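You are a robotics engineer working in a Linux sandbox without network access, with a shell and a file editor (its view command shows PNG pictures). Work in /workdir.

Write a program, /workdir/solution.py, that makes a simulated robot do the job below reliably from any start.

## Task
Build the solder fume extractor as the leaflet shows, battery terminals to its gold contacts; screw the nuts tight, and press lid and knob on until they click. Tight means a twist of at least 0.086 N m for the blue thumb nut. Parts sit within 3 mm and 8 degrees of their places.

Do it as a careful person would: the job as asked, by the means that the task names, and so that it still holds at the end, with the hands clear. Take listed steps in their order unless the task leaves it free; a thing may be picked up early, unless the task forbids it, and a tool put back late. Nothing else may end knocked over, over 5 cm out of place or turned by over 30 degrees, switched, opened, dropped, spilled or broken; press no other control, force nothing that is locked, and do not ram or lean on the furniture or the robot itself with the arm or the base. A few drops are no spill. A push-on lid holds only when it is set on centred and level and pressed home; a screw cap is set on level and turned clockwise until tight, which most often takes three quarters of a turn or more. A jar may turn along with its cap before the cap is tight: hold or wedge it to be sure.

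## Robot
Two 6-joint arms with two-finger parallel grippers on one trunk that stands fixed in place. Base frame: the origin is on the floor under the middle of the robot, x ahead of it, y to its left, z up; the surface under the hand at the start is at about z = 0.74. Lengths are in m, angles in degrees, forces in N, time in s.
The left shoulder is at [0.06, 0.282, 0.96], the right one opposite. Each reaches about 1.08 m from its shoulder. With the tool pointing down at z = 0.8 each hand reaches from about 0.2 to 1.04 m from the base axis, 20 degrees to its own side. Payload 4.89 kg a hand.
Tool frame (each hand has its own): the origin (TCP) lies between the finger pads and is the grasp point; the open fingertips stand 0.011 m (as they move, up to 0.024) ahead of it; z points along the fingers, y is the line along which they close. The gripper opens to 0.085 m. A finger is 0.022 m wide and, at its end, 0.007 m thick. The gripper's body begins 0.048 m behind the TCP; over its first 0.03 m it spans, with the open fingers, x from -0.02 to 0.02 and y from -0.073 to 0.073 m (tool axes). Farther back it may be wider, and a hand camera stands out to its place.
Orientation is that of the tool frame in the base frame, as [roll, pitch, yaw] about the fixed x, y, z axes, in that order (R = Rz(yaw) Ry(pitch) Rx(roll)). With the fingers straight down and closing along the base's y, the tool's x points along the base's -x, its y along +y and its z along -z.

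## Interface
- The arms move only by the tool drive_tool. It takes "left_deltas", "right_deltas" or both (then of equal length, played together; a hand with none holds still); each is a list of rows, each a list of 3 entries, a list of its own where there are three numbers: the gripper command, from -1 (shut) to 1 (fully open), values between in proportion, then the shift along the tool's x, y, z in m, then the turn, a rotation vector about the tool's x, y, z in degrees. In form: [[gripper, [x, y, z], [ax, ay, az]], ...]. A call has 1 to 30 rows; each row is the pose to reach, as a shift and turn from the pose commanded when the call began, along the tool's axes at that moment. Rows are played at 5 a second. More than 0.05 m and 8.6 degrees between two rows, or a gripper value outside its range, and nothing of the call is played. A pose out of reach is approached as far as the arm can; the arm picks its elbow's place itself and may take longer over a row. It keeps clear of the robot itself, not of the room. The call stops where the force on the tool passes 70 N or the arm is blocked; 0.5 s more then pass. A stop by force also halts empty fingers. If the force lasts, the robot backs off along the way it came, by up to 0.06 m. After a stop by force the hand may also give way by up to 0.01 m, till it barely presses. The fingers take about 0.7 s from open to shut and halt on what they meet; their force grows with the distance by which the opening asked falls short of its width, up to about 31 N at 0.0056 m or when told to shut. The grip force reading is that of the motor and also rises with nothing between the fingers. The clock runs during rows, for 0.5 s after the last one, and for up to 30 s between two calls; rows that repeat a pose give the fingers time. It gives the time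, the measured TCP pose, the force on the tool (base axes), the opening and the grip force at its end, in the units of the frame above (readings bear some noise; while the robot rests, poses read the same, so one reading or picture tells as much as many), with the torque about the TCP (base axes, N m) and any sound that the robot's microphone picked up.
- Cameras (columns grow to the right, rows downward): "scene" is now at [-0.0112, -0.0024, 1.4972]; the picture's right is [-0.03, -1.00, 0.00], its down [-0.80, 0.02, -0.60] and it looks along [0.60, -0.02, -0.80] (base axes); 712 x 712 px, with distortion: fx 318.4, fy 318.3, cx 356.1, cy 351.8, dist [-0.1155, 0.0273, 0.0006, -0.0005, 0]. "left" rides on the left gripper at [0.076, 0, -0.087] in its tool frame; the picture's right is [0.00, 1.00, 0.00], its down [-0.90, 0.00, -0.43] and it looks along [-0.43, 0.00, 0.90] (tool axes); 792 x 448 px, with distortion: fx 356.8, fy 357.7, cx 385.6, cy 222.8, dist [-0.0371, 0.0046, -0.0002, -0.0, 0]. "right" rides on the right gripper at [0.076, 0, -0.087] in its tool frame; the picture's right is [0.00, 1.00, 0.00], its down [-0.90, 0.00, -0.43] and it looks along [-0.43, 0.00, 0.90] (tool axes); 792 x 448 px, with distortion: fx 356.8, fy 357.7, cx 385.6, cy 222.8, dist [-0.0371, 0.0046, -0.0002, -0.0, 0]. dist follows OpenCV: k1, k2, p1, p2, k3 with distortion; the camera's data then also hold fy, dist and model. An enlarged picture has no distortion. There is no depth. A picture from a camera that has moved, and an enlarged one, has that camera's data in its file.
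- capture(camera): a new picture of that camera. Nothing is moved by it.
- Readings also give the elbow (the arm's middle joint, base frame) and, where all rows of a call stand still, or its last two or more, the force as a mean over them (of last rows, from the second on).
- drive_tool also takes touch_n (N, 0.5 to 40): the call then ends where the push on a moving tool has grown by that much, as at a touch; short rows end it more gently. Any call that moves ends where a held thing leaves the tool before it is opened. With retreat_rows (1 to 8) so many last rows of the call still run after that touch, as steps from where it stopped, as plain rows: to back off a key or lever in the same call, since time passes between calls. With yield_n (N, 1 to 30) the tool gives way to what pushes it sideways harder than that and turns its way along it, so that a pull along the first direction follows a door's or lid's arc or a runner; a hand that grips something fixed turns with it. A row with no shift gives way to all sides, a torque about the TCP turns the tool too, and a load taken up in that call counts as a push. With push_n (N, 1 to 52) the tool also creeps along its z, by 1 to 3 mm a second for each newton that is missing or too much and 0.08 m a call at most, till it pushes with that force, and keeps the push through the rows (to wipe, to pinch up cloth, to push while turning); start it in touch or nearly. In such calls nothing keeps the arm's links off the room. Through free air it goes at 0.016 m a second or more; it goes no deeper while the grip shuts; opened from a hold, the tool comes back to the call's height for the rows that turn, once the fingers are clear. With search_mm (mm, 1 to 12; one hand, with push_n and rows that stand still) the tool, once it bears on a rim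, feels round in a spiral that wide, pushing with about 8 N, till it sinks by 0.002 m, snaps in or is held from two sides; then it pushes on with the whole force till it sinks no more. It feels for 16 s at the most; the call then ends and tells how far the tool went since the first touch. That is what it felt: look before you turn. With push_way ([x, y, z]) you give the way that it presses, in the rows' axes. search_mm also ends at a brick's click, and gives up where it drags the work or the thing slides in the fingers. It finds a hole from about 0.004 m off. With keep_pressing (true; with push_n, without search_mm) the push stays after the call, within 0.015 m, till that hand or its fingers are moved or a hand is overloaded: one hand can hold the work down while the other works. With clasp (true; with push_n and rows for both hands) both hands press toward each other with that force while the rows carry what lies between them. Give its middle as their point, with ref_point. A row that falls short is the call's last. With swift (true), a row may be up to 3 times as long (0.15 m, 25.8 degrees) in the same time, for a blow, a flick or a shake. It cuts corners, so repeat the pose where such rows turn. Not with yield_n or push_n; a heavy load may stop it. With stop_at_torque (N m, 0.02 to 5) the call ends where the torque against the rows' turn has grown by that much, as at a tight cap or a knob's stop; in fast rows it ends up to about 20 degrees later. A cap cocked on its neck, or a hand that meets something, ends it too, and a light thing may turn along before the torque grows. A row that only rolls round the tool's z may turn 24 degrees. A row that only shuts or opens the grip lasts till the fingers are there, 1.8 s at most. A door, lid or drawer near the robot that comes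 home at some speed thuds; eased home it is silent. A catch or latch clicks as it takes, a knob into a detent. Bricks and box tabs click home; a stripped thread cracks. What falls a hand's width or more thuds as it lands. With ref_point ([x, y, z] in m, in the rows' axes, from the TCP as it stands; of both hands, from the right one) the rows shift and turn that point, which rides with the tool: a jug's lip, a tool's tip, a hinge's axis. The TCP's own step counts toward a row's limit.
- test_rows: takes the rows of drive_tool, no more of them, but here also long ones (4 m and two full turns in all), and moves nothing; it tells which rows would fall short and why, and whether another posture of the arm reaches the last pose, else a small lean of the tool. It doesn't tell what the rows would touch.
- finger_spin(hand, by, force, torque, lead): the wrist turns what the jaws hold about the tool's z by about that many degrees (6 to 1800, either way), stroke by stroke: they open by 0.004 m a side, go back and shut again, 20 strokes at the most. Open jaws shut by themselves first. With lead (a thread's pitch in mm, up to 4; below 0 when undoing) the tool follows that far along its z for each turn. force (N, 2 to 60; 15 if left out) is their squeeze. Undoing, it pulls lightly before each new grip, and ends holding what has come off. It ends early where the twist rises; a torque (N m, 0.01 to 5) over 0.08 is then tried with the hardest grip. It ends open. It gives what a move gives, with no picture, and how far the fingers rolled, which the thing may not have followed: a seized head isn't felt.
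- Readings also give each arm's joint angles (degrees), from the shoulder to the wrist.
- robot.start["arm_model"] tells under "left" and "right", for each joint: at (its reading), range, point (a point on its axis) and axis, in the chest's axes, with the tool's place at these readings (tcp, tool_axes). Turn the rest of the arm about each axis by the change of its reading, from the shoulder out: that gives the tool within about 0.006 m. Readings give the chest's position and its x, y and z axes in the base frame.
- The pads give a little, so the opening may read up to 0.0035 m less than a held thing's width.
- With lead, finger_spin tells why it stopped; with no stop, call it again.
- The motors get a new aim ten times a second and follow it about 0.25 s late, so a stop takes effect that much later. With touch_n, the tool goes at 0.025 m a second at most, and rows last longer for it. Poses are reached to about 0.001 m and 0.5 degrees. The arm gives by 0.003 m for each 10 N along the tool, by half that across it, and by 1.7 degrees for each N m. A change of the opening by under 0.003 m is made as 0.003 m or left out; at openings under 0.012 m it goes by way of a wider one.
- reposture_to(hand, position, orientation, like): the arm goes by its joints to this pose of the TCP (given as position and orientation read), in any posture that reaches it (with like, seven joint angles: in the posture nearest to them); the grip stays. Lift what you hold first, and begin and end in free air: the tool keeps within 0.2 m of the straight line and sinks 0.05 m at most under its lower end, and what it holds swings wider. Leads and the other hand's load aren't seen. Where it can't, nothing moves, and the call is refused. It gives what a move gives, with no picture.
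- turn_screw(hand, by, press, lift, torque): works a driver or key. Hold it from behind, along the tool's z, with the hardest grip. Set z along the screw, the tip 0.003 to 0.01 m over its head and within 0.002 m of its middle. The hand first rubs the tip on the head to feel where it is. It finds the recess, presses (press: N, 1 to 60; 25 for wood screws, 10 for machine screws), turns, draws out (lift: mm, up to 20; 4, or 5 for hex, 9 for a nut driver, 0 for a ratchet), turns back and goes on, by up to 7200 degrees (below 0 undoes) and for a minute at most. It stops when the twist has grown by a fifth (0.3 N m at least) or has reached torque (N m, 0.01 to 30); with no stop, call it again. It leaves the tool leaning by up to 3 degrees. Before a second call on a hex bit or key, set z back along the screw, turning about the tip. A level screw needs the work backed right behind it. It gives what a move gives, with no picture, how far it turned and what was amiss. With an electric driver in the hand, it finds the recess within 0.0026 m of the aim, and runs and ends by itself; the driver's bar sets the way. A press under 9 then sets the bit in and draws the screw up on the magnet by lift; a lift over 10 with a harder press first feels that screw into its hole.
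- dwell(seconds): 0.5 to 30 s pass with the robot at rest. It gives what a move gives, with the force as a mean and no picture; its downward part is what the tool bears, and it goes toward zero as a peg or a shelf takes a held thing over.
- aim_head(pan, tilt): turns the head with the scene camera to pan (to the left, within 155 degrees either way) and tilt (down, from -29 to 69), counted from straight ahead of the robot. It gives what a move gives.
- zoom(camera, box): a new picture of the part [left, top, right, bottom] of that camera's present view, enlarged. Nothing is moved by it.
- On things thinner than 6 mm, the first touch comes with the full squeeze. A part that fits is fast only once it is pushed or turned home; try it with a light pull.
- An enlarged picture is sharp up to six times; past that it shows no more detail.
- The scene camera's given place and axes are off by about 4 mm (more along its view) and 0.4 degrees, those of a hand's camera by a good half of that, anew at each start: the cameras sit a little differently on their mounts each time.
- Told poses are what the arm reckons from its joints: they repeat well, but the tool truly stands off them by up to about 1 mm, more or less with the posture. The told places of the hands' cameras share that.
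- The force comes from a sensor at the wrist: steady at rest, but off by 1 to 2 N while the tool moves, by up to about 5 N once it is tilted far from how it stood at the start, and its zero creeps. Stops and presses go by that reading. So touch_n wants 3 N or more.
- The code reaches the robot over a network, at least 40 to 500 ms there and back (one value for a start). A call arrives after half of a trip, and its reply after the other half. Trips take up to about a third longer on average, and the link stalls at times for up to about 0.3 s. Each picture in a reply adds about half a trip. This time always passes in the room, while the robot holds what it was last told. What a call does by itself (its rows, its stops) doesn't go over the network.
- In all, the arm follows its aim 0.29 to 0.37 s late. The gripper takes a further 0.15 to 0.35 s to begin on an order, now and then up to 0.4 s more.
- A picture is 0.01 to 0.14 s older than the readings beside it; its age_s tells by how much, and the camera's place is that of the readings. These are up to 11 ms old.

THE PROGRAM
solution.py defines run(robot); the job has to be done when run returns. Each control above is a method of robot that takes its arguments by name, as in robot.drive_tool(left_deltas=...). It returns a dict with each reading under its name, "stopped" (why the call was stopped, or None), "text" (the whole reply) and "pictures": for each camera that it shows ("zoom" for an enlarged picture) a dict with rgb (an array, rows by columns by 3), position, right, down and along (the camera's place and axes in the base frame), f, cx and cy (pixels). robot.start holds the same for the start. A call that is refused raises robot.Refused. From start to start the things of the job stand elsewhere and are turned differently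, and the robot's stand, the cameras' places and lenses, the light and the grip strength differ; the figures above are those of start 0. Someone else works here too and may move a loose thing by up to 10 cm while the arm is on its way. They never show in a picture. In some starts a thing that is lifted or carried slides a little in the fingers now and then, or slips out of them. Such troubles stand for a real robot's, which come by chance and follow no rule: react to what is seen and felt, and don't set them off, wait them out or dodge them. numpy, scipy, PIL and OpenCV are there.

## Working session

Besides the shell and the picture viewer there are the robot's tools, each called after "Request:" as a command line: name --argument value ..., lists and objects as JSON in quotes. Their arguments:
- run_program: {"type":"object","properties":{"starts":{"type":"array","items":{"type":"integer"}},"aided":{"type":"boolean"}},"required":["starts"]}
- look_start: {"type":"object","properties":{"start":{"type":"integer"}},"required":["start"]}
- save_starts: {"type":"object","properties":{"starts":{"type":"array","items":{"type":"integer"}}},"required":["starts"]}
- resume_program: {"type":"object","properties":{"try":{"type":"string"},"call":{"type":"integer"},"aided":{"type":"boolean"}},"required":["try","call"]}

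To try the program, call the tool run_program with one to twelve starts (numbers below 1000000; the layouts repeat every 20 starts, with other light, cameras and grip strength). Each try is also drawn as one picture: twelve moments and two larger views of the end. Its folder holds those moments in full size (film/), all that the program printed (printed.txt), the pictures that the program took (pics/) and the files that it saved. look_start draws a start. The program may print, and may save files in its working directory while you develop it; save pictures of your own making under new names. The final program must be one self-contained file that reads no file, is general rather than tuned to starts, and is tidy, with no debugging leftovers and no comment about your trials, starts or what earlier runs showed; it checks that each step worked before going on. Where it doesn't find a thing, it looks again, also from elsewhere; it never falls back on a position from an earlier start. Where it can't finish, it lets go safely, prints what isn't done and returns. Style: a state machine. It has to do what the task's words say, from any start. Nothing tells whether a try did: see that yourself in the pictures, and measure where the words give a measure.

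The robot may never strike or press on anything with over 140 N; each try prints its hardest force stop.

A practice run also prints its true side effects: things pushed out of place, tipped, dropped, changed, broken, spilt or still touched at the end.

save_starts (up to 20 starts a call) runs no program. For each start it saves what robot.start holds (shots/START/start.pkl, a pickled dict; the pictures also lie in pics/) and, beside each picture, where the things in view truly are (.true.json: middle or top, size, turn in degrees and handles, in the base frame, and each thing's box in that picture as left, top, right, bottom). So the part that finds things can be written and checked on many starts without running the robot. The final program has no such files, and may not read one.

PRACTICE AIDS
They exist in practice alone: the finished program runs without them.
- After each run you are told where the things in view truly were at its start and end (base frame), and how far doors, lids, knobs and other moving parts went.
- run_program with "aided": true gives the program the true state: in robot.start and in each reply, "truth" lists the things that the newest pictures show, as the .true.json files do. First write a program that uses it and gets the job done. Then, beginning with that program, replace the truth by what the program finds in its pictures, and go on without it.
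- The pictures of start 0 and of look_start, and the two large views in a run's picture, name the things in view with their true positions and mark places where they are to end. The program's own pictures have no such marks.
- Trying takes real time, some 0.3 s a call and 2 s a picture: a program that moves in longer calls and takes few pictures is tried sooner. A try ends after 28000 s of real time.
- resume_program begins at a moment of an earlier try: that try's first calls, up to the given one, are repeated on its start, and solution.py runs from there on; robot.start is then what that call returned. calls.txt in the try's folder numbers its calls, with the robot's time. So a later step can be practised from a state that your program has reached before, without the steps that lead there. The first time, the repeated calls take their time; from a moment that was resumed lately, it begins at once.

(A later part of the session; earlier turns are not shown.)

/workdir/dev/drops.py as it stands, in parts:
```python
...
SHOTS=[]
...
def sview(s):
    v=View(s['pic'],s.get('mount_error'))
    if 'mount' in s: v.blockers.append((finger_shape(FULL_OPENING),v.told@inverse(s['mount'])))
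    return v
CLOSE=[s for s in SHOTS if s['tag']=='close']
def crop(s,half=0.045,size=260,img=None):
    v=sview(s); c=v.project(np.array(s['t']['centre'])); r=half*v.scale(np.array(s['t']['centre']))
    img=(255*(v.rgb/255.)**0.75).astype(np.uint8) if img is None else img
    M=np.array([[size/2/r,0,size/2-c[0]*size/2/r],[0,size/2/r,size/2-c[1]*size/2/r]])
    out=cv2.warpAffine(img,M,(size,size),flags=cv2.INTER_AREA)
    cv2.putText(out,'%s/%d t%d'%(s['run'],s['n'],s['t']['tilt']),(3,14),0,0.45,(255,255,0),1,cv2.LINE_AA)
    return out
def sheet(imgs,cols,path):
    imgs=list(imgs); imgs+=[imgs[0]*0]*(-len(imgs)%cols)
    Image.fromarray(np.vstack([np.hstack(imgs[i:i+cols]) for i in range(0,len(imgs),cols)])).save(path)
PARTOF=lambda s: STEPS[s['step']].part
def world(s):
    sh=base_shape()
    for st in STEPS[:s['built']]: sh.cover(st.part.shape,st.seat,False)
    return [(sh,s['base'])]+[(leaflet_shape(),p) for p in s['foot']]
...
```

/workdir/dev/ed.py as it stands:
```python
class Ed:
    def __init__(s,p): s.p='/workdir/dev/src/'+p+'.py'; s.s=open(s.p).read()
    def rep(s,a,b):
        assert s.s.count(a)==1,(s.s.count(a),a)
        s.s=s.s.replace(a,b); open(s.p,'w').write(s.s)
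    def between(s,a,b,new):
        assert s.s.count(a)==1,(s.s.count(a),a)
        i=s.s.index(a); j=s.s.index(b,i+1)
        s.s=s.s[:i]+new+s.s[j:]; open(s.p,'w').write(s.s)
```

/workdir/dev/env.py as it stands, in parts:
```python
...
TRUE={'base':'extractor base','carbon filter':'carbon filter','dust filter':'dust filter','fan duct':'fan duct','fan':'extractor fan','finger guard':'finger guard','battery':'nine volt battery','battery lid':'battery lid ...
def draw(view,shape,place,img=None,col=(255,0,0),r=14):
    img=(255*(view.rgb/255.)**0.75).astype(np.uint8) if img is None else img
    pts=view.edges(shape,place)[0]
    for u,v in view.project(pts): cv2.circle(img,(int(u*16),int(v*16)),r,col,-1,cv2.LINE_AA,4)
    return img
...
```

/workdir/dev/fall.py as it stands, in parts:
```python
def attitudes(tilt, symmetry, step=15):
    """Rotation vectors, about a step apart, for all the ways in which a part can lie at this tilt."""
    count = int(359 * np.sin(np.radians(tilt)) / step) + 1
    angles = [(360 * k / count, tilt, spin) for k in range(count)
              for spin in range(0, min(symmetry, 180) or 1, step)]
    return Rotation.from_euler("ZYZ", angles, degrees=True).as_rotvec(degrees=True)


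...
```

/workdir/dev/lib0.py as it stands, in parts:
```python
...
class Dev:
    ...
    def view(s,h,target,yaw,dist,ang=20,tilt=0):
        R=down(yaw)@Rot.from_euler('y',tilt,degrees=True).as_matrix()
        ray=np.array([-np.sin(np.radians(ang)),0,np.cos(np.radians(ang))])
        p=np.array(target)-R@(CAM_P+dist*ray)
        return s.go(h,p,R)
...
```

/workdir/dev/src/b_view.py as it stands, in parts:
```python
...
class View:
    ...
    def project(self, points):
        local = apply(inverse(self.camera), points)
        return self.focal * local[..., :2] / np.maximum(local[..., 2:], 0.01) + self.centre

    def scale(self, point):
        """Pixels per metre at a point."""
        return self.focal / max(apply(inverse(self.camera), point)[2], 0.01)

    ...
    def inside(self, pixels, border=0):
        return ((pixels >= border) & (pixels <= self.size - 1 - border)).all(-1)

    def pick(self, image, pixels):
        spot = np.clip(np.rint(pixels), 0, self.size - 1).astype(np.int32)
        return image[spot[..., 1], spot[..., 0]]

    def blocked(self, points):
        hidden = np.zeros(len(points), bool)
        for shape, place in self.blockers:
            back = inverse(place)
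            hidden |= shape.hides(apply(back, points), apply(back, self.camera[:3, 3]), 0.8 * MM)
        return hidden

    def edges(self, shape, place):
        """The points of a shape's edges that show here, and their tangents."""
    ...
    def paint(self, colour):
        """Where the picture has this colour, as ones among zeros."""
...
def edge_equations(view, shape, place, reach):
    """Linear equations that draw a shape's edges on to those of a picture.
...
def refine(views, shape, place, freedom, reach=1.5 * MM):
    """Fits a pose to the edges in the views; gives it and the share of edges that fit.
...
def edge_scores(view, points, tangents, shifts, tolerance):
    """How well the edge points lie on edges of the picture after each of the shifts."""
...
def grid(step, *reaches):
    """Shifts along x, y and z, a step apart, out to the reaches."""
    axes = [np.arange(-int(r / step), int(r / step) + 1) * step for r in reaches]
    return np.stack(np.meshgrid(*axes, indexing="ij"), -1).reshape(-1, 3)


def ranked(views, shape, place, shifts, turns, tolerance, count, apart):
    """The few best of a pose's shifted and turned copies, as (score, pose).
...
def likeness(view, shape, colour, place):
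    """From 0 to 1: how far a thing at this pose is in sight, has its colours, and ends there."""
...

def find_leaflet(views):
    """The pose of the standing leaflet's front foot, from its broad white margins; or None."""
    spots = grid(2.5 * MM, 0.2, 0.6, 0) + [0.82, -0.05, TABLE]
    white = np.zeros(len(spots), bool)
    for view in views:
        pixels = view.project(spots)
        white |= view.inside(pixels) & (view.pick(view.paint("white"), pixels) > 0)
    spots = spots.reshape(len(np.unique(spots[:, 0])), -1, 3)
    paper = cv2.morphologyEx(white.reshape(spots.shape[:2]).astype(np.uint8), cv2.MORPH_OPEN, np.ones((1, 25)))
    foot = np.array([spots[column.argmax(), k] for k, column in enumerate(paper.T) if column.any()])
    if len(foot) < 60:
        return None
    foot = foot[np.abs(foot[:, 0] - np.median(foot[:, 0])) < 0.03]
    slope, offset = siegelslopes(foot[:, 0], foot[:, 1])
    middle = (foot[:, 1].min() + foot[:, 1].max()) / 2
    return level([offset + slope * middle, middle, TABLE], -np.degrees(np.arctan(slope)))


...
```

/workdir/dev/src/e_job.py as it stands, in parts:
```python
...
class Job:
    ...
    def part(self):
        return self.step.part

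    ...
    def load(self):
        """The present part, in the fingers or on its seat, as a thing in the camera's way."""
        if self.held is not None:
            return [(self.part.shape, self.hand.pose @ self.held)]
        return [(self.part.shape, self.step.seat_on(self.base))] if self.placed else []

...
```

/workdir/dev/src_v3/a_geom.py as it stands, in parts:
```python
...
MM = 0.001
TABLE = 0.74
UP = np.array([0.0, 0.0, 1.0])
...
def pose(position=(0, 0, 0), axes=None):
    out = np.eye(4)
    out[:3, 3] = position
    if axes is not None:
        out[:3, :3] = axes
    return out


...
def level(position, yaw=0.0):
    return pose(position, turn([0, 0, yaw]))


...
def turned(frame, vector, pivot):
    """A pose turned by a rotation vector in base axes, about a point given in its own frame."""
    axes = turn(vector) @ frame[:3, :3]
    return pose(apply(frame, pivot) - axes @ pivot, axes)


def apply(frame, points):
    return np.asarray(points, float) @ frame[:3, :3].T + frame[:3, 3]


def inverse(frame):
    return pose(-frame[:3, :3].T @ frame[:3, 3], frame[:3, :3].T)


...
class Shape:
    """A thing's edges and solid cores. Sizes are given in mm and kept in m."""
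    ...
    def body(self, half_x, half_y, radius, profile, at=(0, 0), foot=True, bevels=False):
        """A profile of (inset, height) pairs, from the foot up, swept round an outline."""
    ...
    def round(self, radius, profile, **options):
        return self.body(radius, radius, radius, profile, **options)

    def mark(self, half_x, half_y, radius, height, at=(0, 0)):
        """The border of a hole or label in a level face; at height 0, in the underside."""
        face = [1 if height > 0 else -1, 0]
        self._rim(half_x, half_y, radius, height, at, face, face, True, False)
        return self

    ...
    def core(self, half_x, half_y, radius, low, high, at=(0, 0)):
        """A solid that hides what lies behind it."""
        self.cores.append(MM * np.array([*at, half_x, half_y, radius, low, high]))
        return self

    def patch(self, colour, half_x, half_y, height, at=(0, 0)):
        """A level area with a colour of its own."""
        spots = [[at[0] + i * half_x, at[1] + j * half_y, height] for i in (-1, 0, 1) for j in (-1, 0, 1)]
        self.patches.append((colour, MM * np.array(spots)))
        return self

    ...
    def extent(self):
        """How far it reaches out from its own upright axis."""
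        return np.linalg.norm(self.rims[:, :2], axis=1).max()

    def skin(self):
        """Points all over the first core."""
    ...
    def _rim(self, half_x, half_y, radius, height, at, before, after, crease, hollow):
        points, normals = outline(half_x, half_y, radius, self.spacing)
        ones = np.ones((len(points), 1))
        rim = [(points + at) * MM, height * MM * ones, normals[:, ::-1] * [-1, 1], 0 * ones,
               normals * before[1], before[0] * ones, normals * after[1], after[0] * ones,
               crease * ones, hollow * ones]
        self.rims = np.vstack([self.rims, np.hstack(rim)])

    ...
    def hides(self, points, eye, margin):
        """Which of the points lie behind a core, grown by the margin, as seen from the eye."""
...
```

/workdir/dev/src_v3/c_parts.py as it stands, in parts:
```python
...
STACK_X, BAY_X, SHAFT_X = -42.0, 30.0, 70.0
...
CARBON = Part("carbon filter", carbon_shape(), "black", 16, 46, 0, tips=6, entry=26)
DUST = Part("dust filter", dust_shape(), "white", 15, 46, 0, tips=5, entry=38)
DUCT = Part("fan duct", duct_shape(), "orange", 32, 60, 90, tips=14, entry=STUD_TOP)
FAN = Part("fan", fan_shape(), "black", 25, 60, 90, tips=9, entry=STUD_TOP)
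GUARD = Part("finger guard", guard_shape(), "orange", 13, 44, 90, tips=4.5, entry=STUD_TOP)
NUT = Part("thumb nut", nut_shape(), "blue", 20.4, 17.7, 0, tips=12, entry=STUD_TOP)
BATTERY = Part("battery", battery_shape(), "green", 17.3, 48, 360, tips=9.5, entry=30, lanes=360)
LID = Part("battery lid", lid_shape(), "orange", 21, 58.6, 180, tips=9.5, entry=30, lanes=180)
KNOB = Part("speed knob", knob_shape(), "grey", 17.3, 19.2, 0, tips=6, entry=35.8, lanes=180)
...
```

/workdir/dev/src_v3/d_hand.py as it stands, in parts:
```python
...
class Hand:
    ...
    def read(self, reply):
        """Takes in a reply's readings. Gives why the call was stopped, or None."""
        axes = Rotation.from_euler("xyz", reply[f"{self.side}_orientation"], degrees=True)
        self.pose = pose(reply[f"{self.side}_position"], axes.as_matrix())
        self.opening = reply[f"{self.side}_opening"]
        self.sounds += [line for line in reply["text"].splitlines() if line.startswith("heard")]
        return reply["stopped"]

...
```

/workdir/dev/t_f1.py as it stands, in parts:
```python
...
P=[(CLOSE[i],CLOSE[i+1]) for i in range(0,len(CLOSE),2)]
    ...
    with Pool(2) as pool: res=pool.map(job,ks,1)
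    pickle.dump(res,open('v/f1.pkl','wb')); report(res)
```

```bash
cd /workdir/dev; cat > t_f5.py <<'EOF'
exec(open('t_f1.py').read().split("if __name__")[0])
RIGHT=pickle.load(open('v/right.pkl','rb'))
for k in [10,35,82,99,64,22,9,53,1,92,7,3,21]:
    A,B=P[k]; part=PARTOF(A); place=RIGHT[k]
    for v in (sview(A),sview(B)):
        hsv=cv2.cvtColor((v.tones-25)/255,cv2.COLOR_RGB2HSV); hsv[...,2]/=np.median(hsv[...,2])
        eye=apply(inverse(place),v.camera[:3,3]); out=[]
        for c,loc in part.shape.patches+[(part.colour,part.shape.skin())]:
            m=~part.shape.hides(loc,eye,-0.4*MM)
            if m.sum()>4:
                px=v.project(apply(place,loc[m])); out.append('%s %s f%.1f'%(c,np.round(np.median(v.pick(hsv,px),0),2),v.pick(v.paint(c),px).mean()))
        print(k,part.name[:5],A['t']['tilt'],'L%.2f'%likeness(v,part.shape,part.colour,place),' | '.join(out))
EOF
OMP_NUM_THREADS=1 python3 t_f5.py
```

```text
10 batte 90 L0.40 green [147.46   0.06   1.03] f0.0 | green [154.96   0.49   0.49] f0.8 | green [155.06   0.5    0.8 ] f0.7
10 batte 90 L0.40 green [164.13   0.11   0.87] f0.0 | green [161.76   0.35   0.55] f1.0 | green [159.58   0.36   0.68] f0.7
35 batte 90 L0.73 green [29.28  0.63  0.91] f0.3 | green [163.19   0.51   0.49] f1.0 | green [152.64   0.5    0.56] f0.8
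35 batte 90 L0.40 green [186.54   0.34   0.66] f0.3 | green [190.84   0.34   0.76] f0.0 | green [165.79   0.4    0.77] f0.6
82 batte 90 L0.51 green [145.61   0.18   0.83] f0.1 | green [145.65   0.22   0.87] f0.4 | green [145.79   0.37   0.99] f0.7
82 batte 90 L1.00 green [146.52   0.63   0.27] f1.0 | green [148.69   0.63   0.28] f1.0 | green [146.22   0.6    0.33] f0.9
99 batte 90 L1.00 green [155.76   0.64   0.39] f1.0 | green [156.45   0.64   0.42] f1.0 | green [155.76   0.6    0.44] f1.0
99 batte 90 L0.51 green [175.11   0.3    0.48] f0.3 | green [177.01   0.33   0.49] f0.1 | green [163.76   0.38   0.51] f0.6
64 batte 180 L1.00 green [142.6    0.53   1.01] f1.0 | green [143.77   0.54   1.18] f1.0 | green [143.44   0.53   0.99] f0.8
64 batte 180 L1.00 green [142.89   0.49   0.99] f1.0 | green [142.41   0.38   1.16] f1.0 | green [143.01   0.46   1.03] f0.8
22 batte 0 L1.00 white [39.07  0.21  2.22] f1.0 | green [133.29   0.45   1.1 ] f0.7
22 batte 0 L1.00 white [41.28  0.18  1.89] f1.0 | green [129.24   0.39   0.97] f0.7
9 thumb 180 L0.87 yellow [39.99  0.7   1.  ] f0.7 | blue [218.28   0.63   0.72] f0.6
9 thumb 180 L0.44 yellow [38.47  0.7   0.74] f0.1 | blue [218.76   0.57   0.66] f0.5
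53 thumb 180 L1.00 yellow [40.29  0.66  0.94] f0.7 | blue [215.04   0.65   0.66] f0.7
53 thumb 180 L0.51 yellow [40.76  0.67  0.64] f0.1 | blue [207.34   0.69   0.74] f0.5
1 thumb 180 L1.00 yellow [39.8   0.69  1.19] f0.7 | blue [216.9    0.55   0.73] f0.4
1 thumb 180 L0.73 yellow [39.41  0.7   0.79] f0.3 | blue [216.65   0.54   0.72] f0.5
92 thumb 180 L0.96 yellow [40.06  0.74  1.16] f0.6 | blue [213.36   0.62   0.69] f0.6
92 thumb 180 L0.84 yellow [39.74  0.73  0.86] f0.4 | blue [214.     0.65   0.75] f0.7
7 thumb 90 L0.84 yellow [39.12  0.72  0.89] f0.4 | blue [218.17   0.59   0.84] f0.4
7 thumb 90 L0.73 yellow [38.51  0.7   0.72] f0.3 | blue [218.87   0.61   0.78] f0.5
3 thumb 90 L0.73 yellow [44.05  0.65  0.6 ] f0.3 | blue [215.71   0.68   0.92] f0.7
3 thumb 90 L0.84 yellow [40.98  0.65  0.9 ] f0.4 | blue [216.13   0.67   0.97] f0.7
21 thumb 90 L1.00 yellow [39.67  0.73  1.5 ] f0.9 | blue [214.78   0.55   0.9 ] f0.5
21 thumb 90 L0.84 yellow [40.89  0.69  0.58] f0.4 | blue [215.21   0.6    0.88] f0.6
```

```bash
cd /workdir/dev; cat > e3.py <<'EOF'
from ed import Ed
e=Ed('b_view')
e.rep('''    "orange":''','''    "pale": ((0, 360), (0, 0.28), (0.7, 99)),
    "brass": ((32, 55), (0.45, 1), (0.4, 99)),
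    "orange":''')
e=Ed('c_parts')
e.rep('.patch("yellow", 2.6, 2.6, 1.5)','.patch("brass", 2.6, 2.6, 1.5)')
e.rep('.patch("white", 7, 2, 17.3','.patch("pale", 7, 2, 17.3')
e=Ed('a_geom')
e.between('    def distance(self, points):','    def _rim(','''    def inset(self, points, core=0):
        """How far each point, in the shape's frame, lies within the side walls of a core."""
        x, y, half_x, half_y, radius, *_ = self.cores[core]
        over = np.abs(points[:, :2] - [x, y]) - [half_x - radius, half_y - radius]
        return radius - np.linalg.norm(np.maximum(over, 0), axis=1) - np.minimum(over.max(1), 0)

    def distance(self, points):
        """How far each point, in the shape's frame, lies outside the cores."""
        return np.min([np.max([-self.inset(points, k), low - points[:, 2], points[:, 2] - high], axis=0)
                       for k, (*_, low, high) in enumerate(self.cores)], axis=0)

''')
EOF
python3 e3.py
cat > t_f6.py <<'EOF'
exec(open('t_f1.py').read().split("if __name__")[0])
res={k:F for k,F,dt in pickle.load(open('v/f1.pkl','rb'))}
def feats(view,part,place):
    shape=part.shape
    pts,tan=view.edges(shape,place)
    if len(pts)<8: return 0,0,np.nan,0
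    m=shape.inset(apply(inverse(place),pts))>1.2*MM
    sc=lambda m: edge_scores(view,pts[m],tan[m],np.zeros((1,3)),0.2*MM)[0]
    return edge_equations(view,shape,place,0.45*MM)[3],sc(slice(None)),sc(m) if m.sum()>7 else np.nan,likeness(view,shape,part.colour,place)
def job(k):
    A,B=P[k]; part=PARTOF(A); V=[sview(A),sview(B)]
    for v in V: v.blockers+=world(A)
    out=[]
    for m,p in res[k]:
        tl=np.degrees(np.arccos(np.clip(p[2,2],-1,1))); e=abs(tl-A['t']['tilt'])
        if part is DUCT: e=min(e,abs(180-tl-A['t']['tilt']))
        d=np.linalg.norm(apply(p,UP*part.height/2*MM)-A['t']['centre'])*1000
        out.append((d<3.7 and e<6,d,tl,np.array([feats(v,part,p) for v in V])))
    return k,part.name,A['t']['tilt'],out
with Pool(2) as pool: R=pool.map(job,list(res),1)
pickle.dump(R,open('v/f6.pkl','wb'))
EOF
OMP_NUM_THREADS=1 python3 t_f6.py
cat > t_f7.py <<'EOF'
import pickle,numpy as np
R=pickle.load(open('v/f6.pkl','rb'))
def inner(f,c): return np.where(np.isnan(f[:,2]),0,f[:,2]-c)
M={'share*L':lambda f:(f[:,0].mean()*f[:,3].mean()),
 'sharp*L':lambda f:(f[:,1]*f[:,3]).mean(),
 '(sharp+in)*L':lambda f:((f[:,1]+inner(f,.25))*f[:,3]).mean(),
 '(sharp+.5in)*L':lambda f:((f[:,1]+.5*inner(f,.25))*f[:,3]).mean(),
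 '(share+in)*L':lambda f:((f[:,0]+inner(f,.25))*f[:,3]).mean(),
 '(share+.6in)*L':lambda f:((f[:,0]+.6*inner(f,.25))*f[:,3]).mean(),
}
for n,fn in M.items():
    bad=[];marg=[];good=[]
    for k,name,t,C in R:
        r=[fn(c[3]) for c in C if c[0]]; w=[fn(c[3]) for c in C if not c[0]]
        if not r: continue
        good.append(max(r))
        if w:
            marg.append(max(r)/max(max(w),1e-3))
            if marg[-1]<1.1: bad.append('%d %s %d %.2f'%(k,name[:9],t,marg[-1]))
    print(n,np.percentile(good,[0,5,25,50]).round(2),np.percentile(marg,[10,25]).round(2),bad)
EOF
python3 t_f7.py
```

```text
share*L [0.38 0.67 0.79 0.87] [0.98 1.24] ['11 battery l 180 0.86', '13 carbon fi 7 0.86', '25 battery l 180 0.91', '35 battery 90 0.80', '36 battery l 166 1.02', '56 battery l 180 0.82', '58 carbon fi 0 0.99', '66 speed kno 92 1.07', '71 battery 180 1.01', '73 carbon fi 0 0.95', '74 dust filt 147 0.79', '82 battery 90 0.94', '85 carbon fi 0 0.92']
sharp*L [0.36 0.64 0.75 0.85] [0.99 1.14] ['11 battery l 180 0.97', '13 carbon fi 7 0.93', '17 finger gu 0 0.99', '25 battery l 180 1.01', '35 battery 90 0.90', '36 battery l 166 1.00', '38 dust filt 0 1.04', '40 finger gu 0 0.98', '46 speed kno 0 1.08', '50 finger gu 0 0.96', '56 battery l 180 0.93', '58 carbon fi 0 0.94', '62 finger gu 28 1.04', '71 battery 180 1.01', '73 carbon fi 0 0.99', '74 dust filt 147 0.72', '77 finger gu 0 0.99', '84 speed kno 180 1.03', '85 carbon fi 0 0.91']
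(sharp+in)*L [0.36 0.86 1.12 1.38] [1.05 1.34] ['6 speed kno 0 1.07', '12 speed kno 180 1.04', '13 carbon fi 7 0.91', '17 finger gu 0 1.07', '35 battery 90 0.90', '38 dust filt 0 1.04', '40 finger gu 0 1.05', '46 speed kno 0 1.04', '50 finger gu 0 1.03', '71 battery 180 1.01', '74 dust filt 147 0.78', '77 finger gu 0 1.06', '84 speed kno 180 0.87']
(sharp+.5in)*L [0.36 0.82 0.97 1.1 ] [1.04 1.27] ['6 speed kno 0 1.08', '12 speed kno 180 1.09', '13 carbon fi 7 0.92', '17 finger gu 0 1.04', '35 battery 90 0.90', '38 dust filt 0 1.04', '40 finger gu 0 1.02', '46 speed kno 0 1.06', '50 finger gu 0 1.01', '62 finger gu 28 1.09', '71 battery 180 1.01', '74 dust filt 147 0.75', '77 finger gu 0 1.03', '84 speed kno 180 0.93']
(share+in)*L [0.37 0.8  1.2  1.43] [1.16 1.4 ] ['13 carbon fi 7 0.88', '35 battery 90 0.78', '71 battery 180 1.01', '74 dust filt 147 0.84', '84 speed kno 180 0.90']
(share+.6in)*L [0.37 0.8  1.03 1.2 ] [1.17 1.27] ['13 carbon fi 7 0.88', '35 battery 90 0.78', '71 battery 180 1.01', '74 dust filt 147 0.83', '84 speed kno 180 0.96']
```

```bash
cd /workdir/dev; python3 - <<'EOF'
import pickle,numpy as np
R=pickle.load(open('v/f6.pkl','rb'))
for k,name,t,C in R:
    if k in (84,74,12,35):
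        print(k,name,t)
        seen=set()
        for ok,d,tl,f in C:
            key=(ok,round(d),round(tl/3))
            if key in seen or f[:,0].mean()<0.5: continue
            seen.add(key); print('   ',ok,'d%.1f t%d'%(d,tl),np.round(f,2).tolist())
EOF
```

```text
12 speed knob 180
    True d1.4 t179 [[0.92, 0.9, 0.82, 1.0], [0.9, 0.73, 0.49, 0.97]]
    True d1.6 t178 [[0.83, 0.86, 0.84, 1.0], [0.94, 0.75, 0.52, 0.96]]
    True d0.8 t175 [[0.75, 0.75, 0.77, 1.0], [0.75, 0.66, 0.51, 0.98]]
    False d2.8 t166 [[0.66, 0.7, 0.84, 1.0], [0.59, 0.67, 0.63, 0.98]]
35 battery 90
    True d0.6 t90 [[0.62, 0.59, nan, 0.73], [0.73, 0.74, nan, 0.4]]
    True d2.6 t90 [[0.62, 0.59, nan, 0.73], [0.73, 0.74, nan, 0.4]]
    True d0.7 t92 [[0.64, 0.41, -0.19, 0.4], [0.64, 0.62, 0.51, 0.4]]
    True d2.5 t91 [[0.61, 0.48, 0.09, 0.4], [0.61, 0.61, 0.36, 0.4]]
74 dust filter 147
    False d2.6 t32 [[0.91, 1.07, nan, 1.0], [0.85, 1.01, 1.01, 1.0]]
    True d1.4 t147 [[0.77, 0.82, 0.66, 1.0], [0.62, 0.68, 0.58, 1.0]]
84 speed knob 180
    True d1.4 t179 [[0.9, 0.92, 0.54, 1.0], [0.77, 0.82, 1.02, 0.74]]
    False d3.4 t168 [[0.61, 0.71, 0.77, 1.0], [0.7, 0.77, 1.0, 1.0]]
    False d6.3 t173 [[0.34, 0.34, 0.07, 1.0], [0.76, 0.85, 1.01, 0.85]]
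```

```bash
cd /workdir/dev; cat > e4.py <<'EOF'
from ed import Ed
e=Ed('b_view')
e.rep('def find_leaflet(views):','''def attitudes(tilt, symmetry):
    """Rotation vectors, 15 degrees apart, for the ways in which a part can lie at this tilt."""
    count = int(23.9 * np.sin(np.radians(tilt))) + 1
    angles = [(360 * k / count, tilt, spin) for k in range(count)
              for spin in range(0, min(symmetry, 180) or 1, 15)]
    return Rotation.from_euler("ZYZ", angles, degrees=True).as_rotvec(degrees=True)


def flips(shape, place):
    """A pose, and the three in which the shape is turned half round about an axis of its own."""
    return [turned(place, place[:3, :3] @ vector, shape.middle()) for vector in 180 * np.eye(4, 3, -1)]


def telltale(view, shape, place):
    """How well the edges within a face bear a pose out: they tell a top from an underside."""
    points, tangents = view.edges(shape, place)
    inner = shape.inset(apply(inverse(place), points)) > 1.2 * MM
    if not inner.any():
        return 0.0
    return inner.mean() * (edge_scores(view, points[inner], tangents[inner], np.zeros((1, 3)), 0)[0] - 0.25)


def search_fallen(views, part, spots, step, tilts):
    """The likeliest (merit, pose) of a part that lies any way up, with its middle near one of the spots."""
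    shape, size = part.shape, part.shape.cores[0][2:4].min()
    for view in views:
        near = view.project(spots[:, None] + grid(0.45 * size, size, size, 0))
        spots = spots[(view.pick(view.paint(part.colour), near).mean(1) > 0.25)
                      & view.inside(view.project(spots), 10) & ~view.blocked(spots)]
    if not len(spots):
        return 0.0, None

    def looks(place):
        return np.mean([likeness(view, shape, part.colour, place) for view in views])

    hits, finds, middle = [], [], spots.mean(0)
    for tilt in tilts:
        for _, start in ranked(views, shape, pose(middle - shape.middle()), spots - middle,
                               attitudes(tilt, part.symmetry), step, 3, 2 * step):
            place, share = refine(views, shape, start, (3, 3, 3, 8, 8, 8), 1.5 * step)
            hits.append((share * max(map(looks, flips(shape, place))), place))
    for _, hit in sorted(hits, key=lambda hit: -hit[0])[:4]:
        for start in flips(shape, hit):
            place, share = refine(views, shape, start, (3, 3, 3, 5, 5, 5))
            share += 2 * np.mean([telltale(view, shape, place) for view in views]) + 0.02 * place[2, 2]
            finds.append((share * looks(place), place))
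    return max(finds, key=lambda find: find[0])


def find_leaflet(views):''')
EOF
python3 e4.py
cat > t_g1.py <<'EOF'
exec(open('drops.py').read())
from multiprocessing import Pool
W=[(s,SHOTS[i+1]) for i,s in enumerate(SHOTS) if s['tag']=='wide' and SHOTS[i+1]['tag']=='close']
NAMES={p.name:p for p in (CARBON,DUST,DUCT,FAN,GUARD,NUT,BATTERY,LID,KNOB)}
def job(k):
    s,A=W[k]; part=PARTOF(s); t0=time.time(); v=sview(s); v.blockers+=world(s)+[(NAMES[n].shape,q) for n,q in s['loose']]
    cells=list(np.array([*s['drop'][:2,3],TABLE])+grid(0.12,.13,.13,0))+list(apply(s['base'],MM*np.array([(STACK_X,0,22),(45,0,22),(STACK_X,0,50),(STACK_X,0,80)])))
    step=max(2*MM,part.shape.extent()/11); size=part.shape.cores[0][2:4].min()
    F=[search_fallen([v],part,c+UP*size+grid(step,.06,.06,0),step,range(0,181,30)) for c in cells]
    F=sorted([f for f in F if f[1] is not None],key=lambda f:-f[0])
    out=[]
    for m,p in F:
        c=apply(p,UP*part.height/2*MM)
        T=[(np.linalg.norm(v.project(c)-v.project(t['centre']))/v.scale(c)*1000,(c[2]-t['centre'][2])*1000,np.allclose(t['centre'],A['t']['centre'],atol=.004)) for t in s['truth'] if t['name']==TRUE[part.name]]
        out.append((m,)+min(T))
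    vis=v.inside(v.project(A['t']['centre']),15) and not v.blocked(np.array([A['t']['centre']])+UP*.004)[0]
    return k,part.name,A['t']['tilt'],vis,out,time.time()-t0
if __name__=='__main__':
    ks=[int(a) for a in sys.argv[1:]] or range(len(W))
    with Pool(2) as pool: res=pool.map(job,ks,1)
    pickle.dump(res,open('v/g1.pkl','wb'))
    for k,name,t,vis,out,dt in res:
        r=[o for o in out if o[1]<10 and o[3]]; w=[o[0] for o in out if o[1]>=14]
        print(k,name[:9],t,'' if vis else 'HIDDEN','right %.2f dz %d'%(r[0][0],r[0][2]) if r else 'MISS','wrong %.2f'%w[0] if w else '','%ds'%dt)
EOF
OMP_NUM_THREADS=1 timeout 575 python3 t_g1.py $(seq 0 4 101)
```

```text
0 thumb nut 90  right 1.09 dz -2  3s
4 battery 90 HIDDEN right 0.55 dz 50 wrong 0.40 16s
8 thumb nut 90  right 1.03 dz 0  5s
12 speed kno 180  right 1.59 dz 37 wrong 1.48 27s
16 fan 0  right 1.52 dz 0 wrong 1.07 78s
20 thumb nut 180  right 1.48 dz -3  4s
24 speed kno 0  right 1.56 dz 17 wrong 1.12 30s
28 fan duct 22  right 1.75 dz 0 wrong 0.49 39s
32 thumb nut 90  right 0.58 dz -19  3s
36 battery l 166  right 1.26 dz -2 wrong 0.94 34s
40 finger gu 0  right 1.08 dz 6 wrong 0.40 49s
44 thumb nut 90  right 1.16 dz 1  5s
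48 fan duct 0  right 1.75 dz 0 wrong 0.63 11s
52 thumb nut 0  right 1.07 dz 0  11s
56 battery l 180  right 1.14 dz 2 wrong 0.66 26s
60 fan duct 170  right 1.74 dz 0 wrong 0.51 19s
64 battery 180  right 0.94 dz 0 wrong 0.41 19s
68 thumb nut 7  right 1.11 dz 0 wrong 0.02 9s
72 battery l 0  right 1.02 dz 1 wrong 0.68 38s
76 fan 0  right 1.77 dz 0 wrong 1.20 77s
80 thumb nut 180  right 1.47 dz 2  6s
84 speed kno 180  right 1.03 dz -8 wrong 1.32 24s
88 finger gu 0  right 1.85 dz 0 wrong 0.64 38s
92 thumb nut 180  right 1.45 dz 1  9s
96 fan duct 30  right 1.76 dz 0 wrong 0.56 21s
100 battery l 90  right 1.00 dz 0 wrong 0.45 28s
```

```bash
cd /workdir/dev; cat > t_g2.py <<'EOF'
exec(open('t_g1.py').read().split("if __name__")[0])
def pic(k):
    s,A=W[k]; part=PARTOF(s); v=sview(s); v.blockers+=world(s)+[(NAMES[n].shape,q) for n,q in s['loose']]
    cells=list(np.array([*s['drop'][:2,3],TABLE])+grid(0.12,.13,.13,0))+list(apply(s['base'],MM*np.array([(STACK_X,0,22),(45,0,22),(STACK_X,0,50),(STACK_X,0,80)])))
    step=max(2*MM,part.shape.extent()/11); size=part.shape.cores[0][2:4].min()
    F=[search_fallen([v],part,c+UP*size+grid(step,.06,.06,0),step,range(0,181,30)) for c in cells]
    img=None
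    for m,p in F:
        if m>0.6:
            img=draw(v,part.shape,p,img,r=8); cv2.putText(img,'%.2f z%d'%(m,(p[2,3]-.74)*1000),tuple(v.project(p[:3,3]).astype(int)+[15,-15]),0,.5,(255,255,0),1,cv2.LINE_AA)
    return img
with Pool(2) as pool: sheet(pool.map(pic,[12,24,84,16],1),2,'v/a.png')
EOF
OMP_NUM_THREADS=1 python3 t_g2.py
```

```text
(no output)
```

View /workdir/dev/v/a.png

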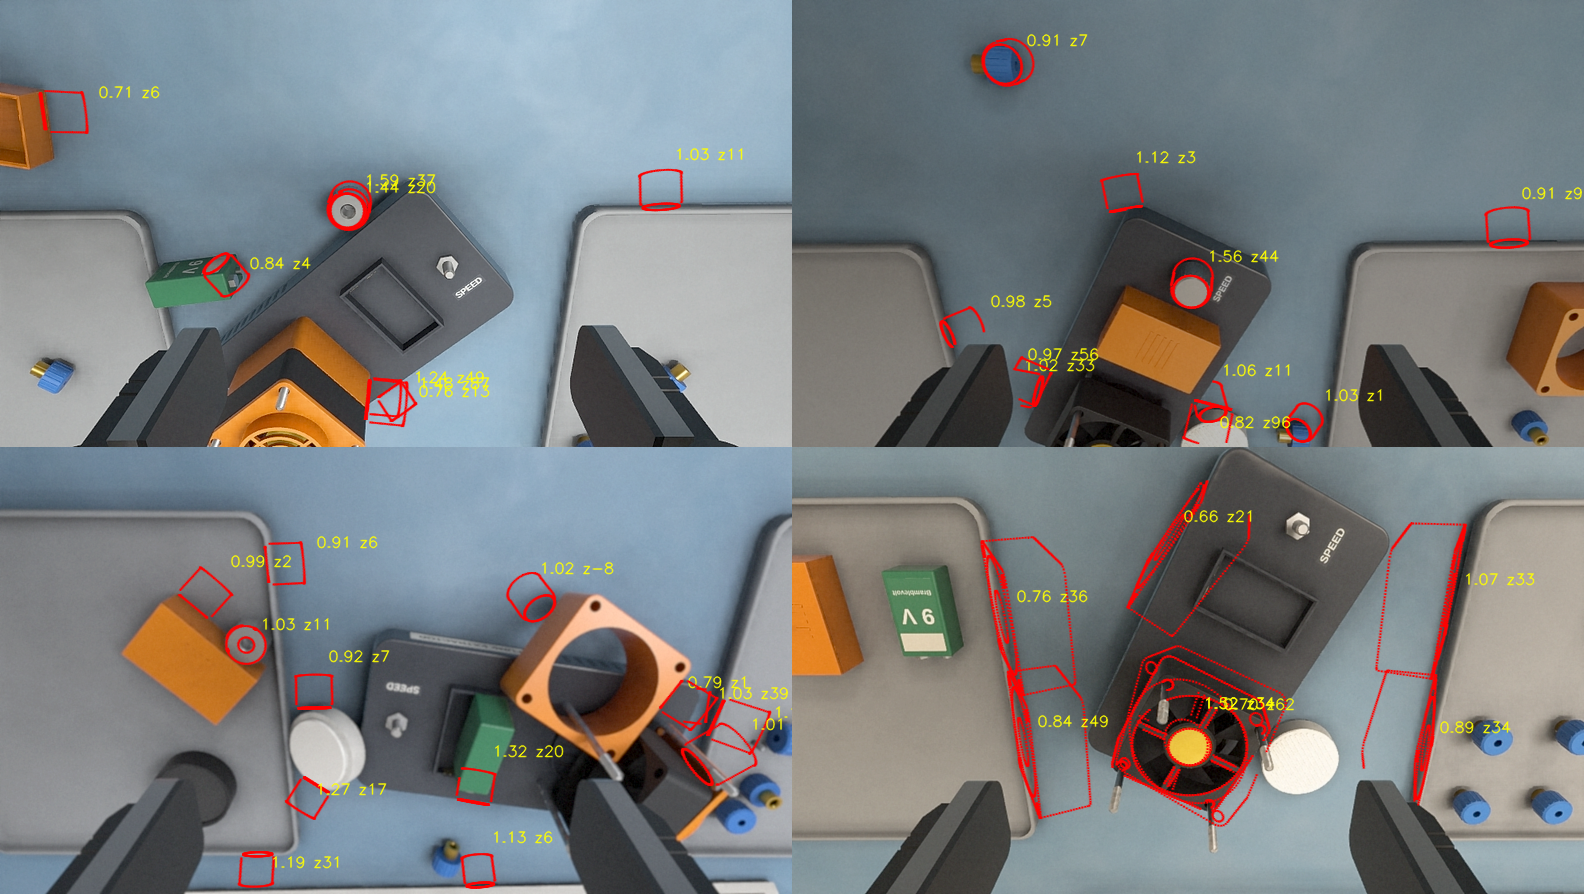

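```bash
cd /workdir/dev; cat > e5.py <<'EOF'
from ed import Ed
e=Ed('a_geom')
e.between('        first = (self.rims[:, 6:9]','        points, tangents = [self.rims[shown','''        facing = np.array([(self.rims[:, k:k + 3] * sight).sum(1) for k in (6, 9)])
        first, second = facing > 0.02
        crease, hollow = self.rims[:, 12] > 0, self.rims[:, 13] > 0
        shown = (first & second & crease) | ((first != second) & ~hollow)
        shown &= facing.max(0) > 0.15
''')
e=Ed('b_view')
e.between('def telltale(','def search_fallen(','''def contrast(view, shape, place, inset=-1.0):
    """How sharply the picture shows those edges that lie further than the inset within the side walls.

    Gives their share of all edges, and a score that is 0 on a plain ground and about 1 on clear edges.
    """
    points, tangents = view.edges(shape, place)
    within = shape.inset(apply(inverse(place), points)) > inset
    if not within.any():
        return 0.0, 0.0
    return within.mean(), edge_scores(view, points[within], tangents[within], np.zeros((1, 3)), 0)[0]


''')
e.between('            share += 2 * np.mean([telltale','def find_leaflet(','''            marks = [contrast(view, shape, place, 1.2 * MM) for view in views]
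            telltale = np.mean([2 * portion * (score - 0.25) for portion, score in marks])
            finds.append(((share + telltale + 0.02 * place[2, 2]) * looks(place), share, place))
    _, share, place = max(finds, key=lambda find: find[0])
    return min(share, np.mean([contrast(view, shape, place)[1] for view in views])) * looks(place), place


''')
EOF
python3 e5.py; OMP_NUM_THREADS=1 timeout 575 python3 t_g1.py $(seq 0 4 101)
```

```text
0 thumb nut 90  right 0.51 dz -5  3s
4 battery 90 HIDDEN right 0.15 dz 0 wrong 0.23 15s
8 thumb nut 90  right 0.56 dz -3 wrong 0.21 5s
12 speed kno 180  right 0.75 dz 37 wrong 0.45 24s
16 fan 0  right 0.83 dz 0 wrong 0.50 63s
20 thumb nut 180  right 0.81 dz -2  4s
24 speed kno 0  right 0.79 dz 1 wrong 0.53 25s
28 fan duct 22  right 0.99 dz 0 wrong 0.61 30s
32 thumb nut 90  right 0.36 dz -19  2s
36 battery l 166  right 0.80 dz 0 wrong 0.68 27s
40 finger gu 0  right 0.56 dz 6 wrong 0.72 38s
44 thumb nut 90  MISS  4s
48 fan duct 0  right 0.99 dz 0 wrong 0.44 9s
52 thumb nut 0  right 0.86 dz 0 wrong 0.18 10s
56 battery l 180  right 0.82 dz 0 wrong 0.49 24s
60 fan duct 170  right 0.95 dz 0 wrong 0.18 16s
64 battery 180  right 0.84 dz 0 wrong 0.38 19s
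68 thumb nut 7  right 0.86 dz 0 wrong 0.08 10s
72 battery l 0  right 0.98 dz 1 wrong 0.75 41s
76 fan 0  right 0.91 dz 0 wrong 0.54 83s
80 thumb nut 180  right 0.87 dz 2  7s
84 speed kno 180  right 0.90 dz -7 wrong 0.62 26s
88 finger gu 0  right 0.88 dz 0 wrong 0.33 38s
92 thumb nut 180  right 0.87 dz 0  10s
96 fan duct 30  right 0.99 dz 0 wrong 0.40 20s
100 battery l 90  right 0.94 dz 0 wrong 0.50 28s
```

```bash
cd /workdir/dev; cat > t_g3.py <<'EOF'
exec(open('t_g1.py').read().split("if __name__")[0])
RIGHT=pickle.load(open('v/right.pkl','rb'))
imgs=[]
for k in (0,8,32,44,3,7):
    s,A=W[k]; part=NUT; v=sview(s); s['t']=A['t']; p=RIGHT[k]
    q,sh=refine([v],part.shape,p,(3,3,3,5,5,5))
    print(k,'share %.2f'%sh,'contrast %.2f'%contrast(v,part.shape,q)[1],'L %.2f'%likeness(v,part.shape,'blue',q),'scale',v.scale(p[:3,3])/1000, np.round(apply(inverse(s['base']),p[:3,3])*1000))
    imgs+=[crop(s,0.018,250),crop(s,0.018,250,(v.paint('blue')[...,None]*[0,0,255]+v.paint('brass')[...,None]*[255,255,0]).astype(np.uint8)),crop(A,0.018,250,draw(sview(A),part.shape,p,r=6))]
sheet(imgs,6,'v/a.png')
EOF
OMP_NUM_THREADS=1 python3 t_g3.py
```

```text
0 share 0.92 contrast 0.71 L 1.00 scale 1.828607029256037 [-166.  119.   13.]
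8 share 0.81 contrast 0.62 L 1.00 scale 1.7552563235147645 [ 136. -164.   12.]
32 share 0.74 contrast 0.52 L 0.72 scale 1.8087963987964961 [-43.  79.   9.]
44 share 0.89 contrast 0.70 L 1.00 scale 1.7348511030797624 [ 19. 294.  13.]
3 share 0.82 contrast 0.68 L 1.00 scale 1.9114676799162102 [ -23. -117.    8.]
7 share 0.75 contrast 0.53 L 1.00 scale 1.830961793418042 [-174.  111.   13.]
```

View /workdir/dev/v/a.png

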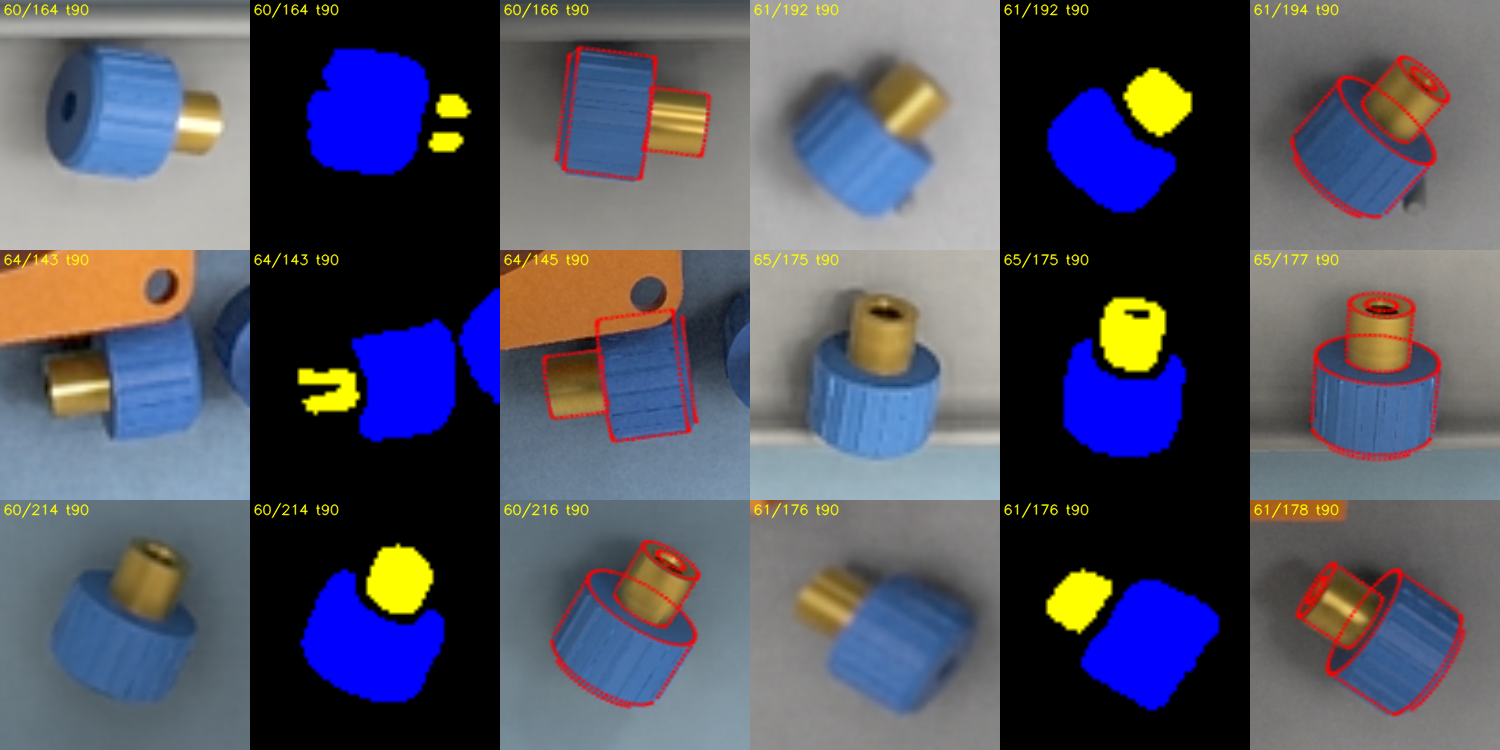

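```bash
cd /workdir/dev; cat > t_h2.py <<'EOF'
exec(open('drops.py').read())
from multiprocessing import Pool
P=[(CLOSE[i],CLOSE[i+1]) for i in range(0,len(CLOSE),2)]
NAMES={p.name:p for p in (CARBON,DUST,DUCT,FAN,GUARD,NUT,BATTERY,LID,KNOB)}
def job(arg):
    k,other=arg
    A,B=P[k]; part=NAMES[other] if other else PARTOF(A); t0=time.time(); rnd=np.random.default_rng(k)
    V=[sview(A),sview(B)]
    for v in V: v.blockers+=world(A)+[(NAMES[n].shape,q) for n,q in A['loose']]
    c=np.array(A['t']['centre'])+rnd.uniform(-1,1,3)*([.025,.025,.008] if other else [.004,.004,.008])
    step=max(1.5*MM,part.shape.extent()/12)
    spots=c+grid(step,.01,.01,.025); spots=spots[spots[:,2]>TABLE+.001]
    return k,other,search_fallen(V,part,spots,step,range(0,181,15)),time.time()-t0
if __name__=='__main__':
    ks=[(k,None) for k in range(len(P))]+[(k,('speed knob','carbon filter','fan','dust filter','speed knob','battery lid')[(k//2)%6]) for k in range(0,len(P),2)]
    if len(sys.argv)>1: ks=[(int(a),None) for a in sys.argv[1:]]
    with Pool(2) as pool: res=pool.map(job,ks,1)
    pickle.dump(res,open('v/h2.pkl','wb')); ms=[]; fs=[]
    for k,other,(m,p),dt in res:
        A,B=P[k]; part=PARTOF(A); c=np.array(A['t']['centre'])
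        if other:
            if other!=part.name: fs.append((round(m,2),other,k))
            continue
        if p is None: print(k,part.name,'none'); continue
        tl=np.degrees(np.arccos(np.clip(p[2,2],-1,1))); e=abs(tl-A['t']['tilt'])
        d=np.linalg.norm(apply(p,UP*part.height/2*MM)-c)*1000; ok=d<3.7 and e<6
        if ok: ms.append(m)
        if not ok or m<0.55: print(k,A['run'],A['n'],part.name,'t',A['t']['tilt'],'OK ' if ok else 'BAD','%.2f d%.1f tilt %d'%(m,d,tl))
    print(len(ms),'ok; merit',np.percentile(ms,[0,10,50]).round(2),'time',np.percentile([r[3] for r in res],[50,90,100]).round())
    print('false',sorted(fs)[::-1][:10])
EOF
mkdir -p frozen; (OMP_NUM_THREADS=1 nohup python3 t_h2.py > v/h2.txt 2>&1 &) ; sleep 5; grep -h "heard" ../runs/01[45]*/log.txt | grep -v "'heard: thud'" | cut -c1-200 | head; grep -h -B3 "DROP speed knob.*0.77[45]\|DROP battery lid.*0.77[345]" ../runs/015*/log.txt | cut -c1-250 | grep -v locate
```

```text
GRASP battery lid call 203 t 442 real 619
     # 205 446.7 right {'touch_n': 4} [0.6488, -0.2047, 0.7732] [180.0, 0.0, 90.5] F [-0.1, -0.4, 0.3] 0.072  []
DROP battery lid from [641.  30. 817.] to [0.64, 0.03, 0.774] size [0.036, 0.059, 0.021] yaw -28.0 tilt 0 [0.763, 0.784] inbase [31.  0. 34.]
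--
GRASP speed knob call 219 t 475 real 651
     # 221 479.8 right {'touch_n': 4} [0.649, -0.2666, 0.7742] [-179.8, -0.1, -179.8] F [-0.3, -0.4, 0.2] 0.0329  []
DROP speed knob from [605.  48. 784.] to [0.604, 0.049, 0.775] size [0.02, 0.02, 0.017] yaw -118.0 tilt 0 [0.767, 0.784] inbase [71. -0. 35.]
--
GRASP battery lid call 174 t 327 real 458
     # 176 331.3 right {'touch_n': 4} [0.5938, -0.3817, 0.7735] [-179.9, 0.2, -98.2] F [0.4, 0.7, 0.6] 0.0724  []
     # 180 339.9 right {} [0.649, -0.1385, 0.8832] [-179.7, 0.0, -153.8] F [-0.4, -0.5, 0.7] 0.0689 z 114.3 ['heard: thud']
DROP battery lid from [ 648. -139.  875.] to [0.648, -0.138, 0.774] size [0.036, 0.059, 0.021] yaw -154.0 tilt 0 [0.763, 0.784] inbase [30.  1. 34.]
--
GRASP battery lid call 247 t 463 real 682
     # 249 467.3 right {'touch_n': 4} [0.555, -0.273, 0.7721] [179.9, 0.2, 90.9] F [0.4, -0.2, 0.2] 0.0723  []
DROP battery lid from [639. -52. 856.] to [0.639, -0.052, 0.774] size [0.036, 0.059, 0.021] yaw -86.0 tilt 0 [0.763, 0.784] inbase [30.  0. 34.]
--
GRASP speed knob call 165 t 321 real 514
     # 167 325.5 right {'touch_n': 4} [0.6014, -0.3649, 0.7736] [180.0, 0.2, -179.6] F [0.2, 0.2, 0.3] 0.0331  []
DROP speed knob from [594. -64. 784.] to [0.593, -0.065, 0.775] size [0.02, 0.02, 0.017] yaw -87.0 tilt 0 [0.767, 0.784] inbase [71.  1. 35.]
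```

```bash
cd /workdir/dev; cat > t_t1.py <<'EOF'
exec(open('drops.py').read())
seen=set()
for s in SHOTS:
    for t in s['truth']:
        if 'tray' in t['name'] and (t['name'],tuple(t['size'])) not in seen: seen.add((t['name'],tuple(t['size']))); print(s['run'],{k:v for k,v in t.items()})
def tray_shape(hx,hy): return Shape(4).body(hx,hy,12,[(0,0),(0,12)]).core(hx,hy,12,0,4).mark(hx-5,hy-5,7,12).mark(hx-5,hy-5,7,4)
imgs=[]
P=[(CLOSE[i],CLOSE[i+1]) for i in range(0,len(CLOSE),2)]
for k in (0,44,11,56):
    for s in P[k][k==56:][:1]:
        v=sview(s); img=None
        for t in s['truth']:
            if 'tray' in t['name']:
                img=draw(v,tray_shape(t['size'][0]*500,t['size'][1]*500),level([*t['centre'][:2],TABLE],t['yaw']),img)
        imgs.append(img if img is not None else v.rgb)
sheet(imgs,2,'v/a.png')
EOF
OMP_NUM_THREADS=1 python3 t_t1.py
```

```text
60 {'name': 'fan parts tray', 'centre': [0.599, 0.192, 0.746], 'size': [0.2, 0.21, 0.013], 'yaw': -90.0, 'tilt': 0, 'foot_top_z': [0.74, 0.753]}
60 {'name': 'filter parts tray', 'centre': [0.602, -0.269, 0.746], 'size': [0.2, 0.21, 0.012], 'yaw': -86.0, 'tilt': 0, 'foot_top_z': [0.74, 0.752]}
```

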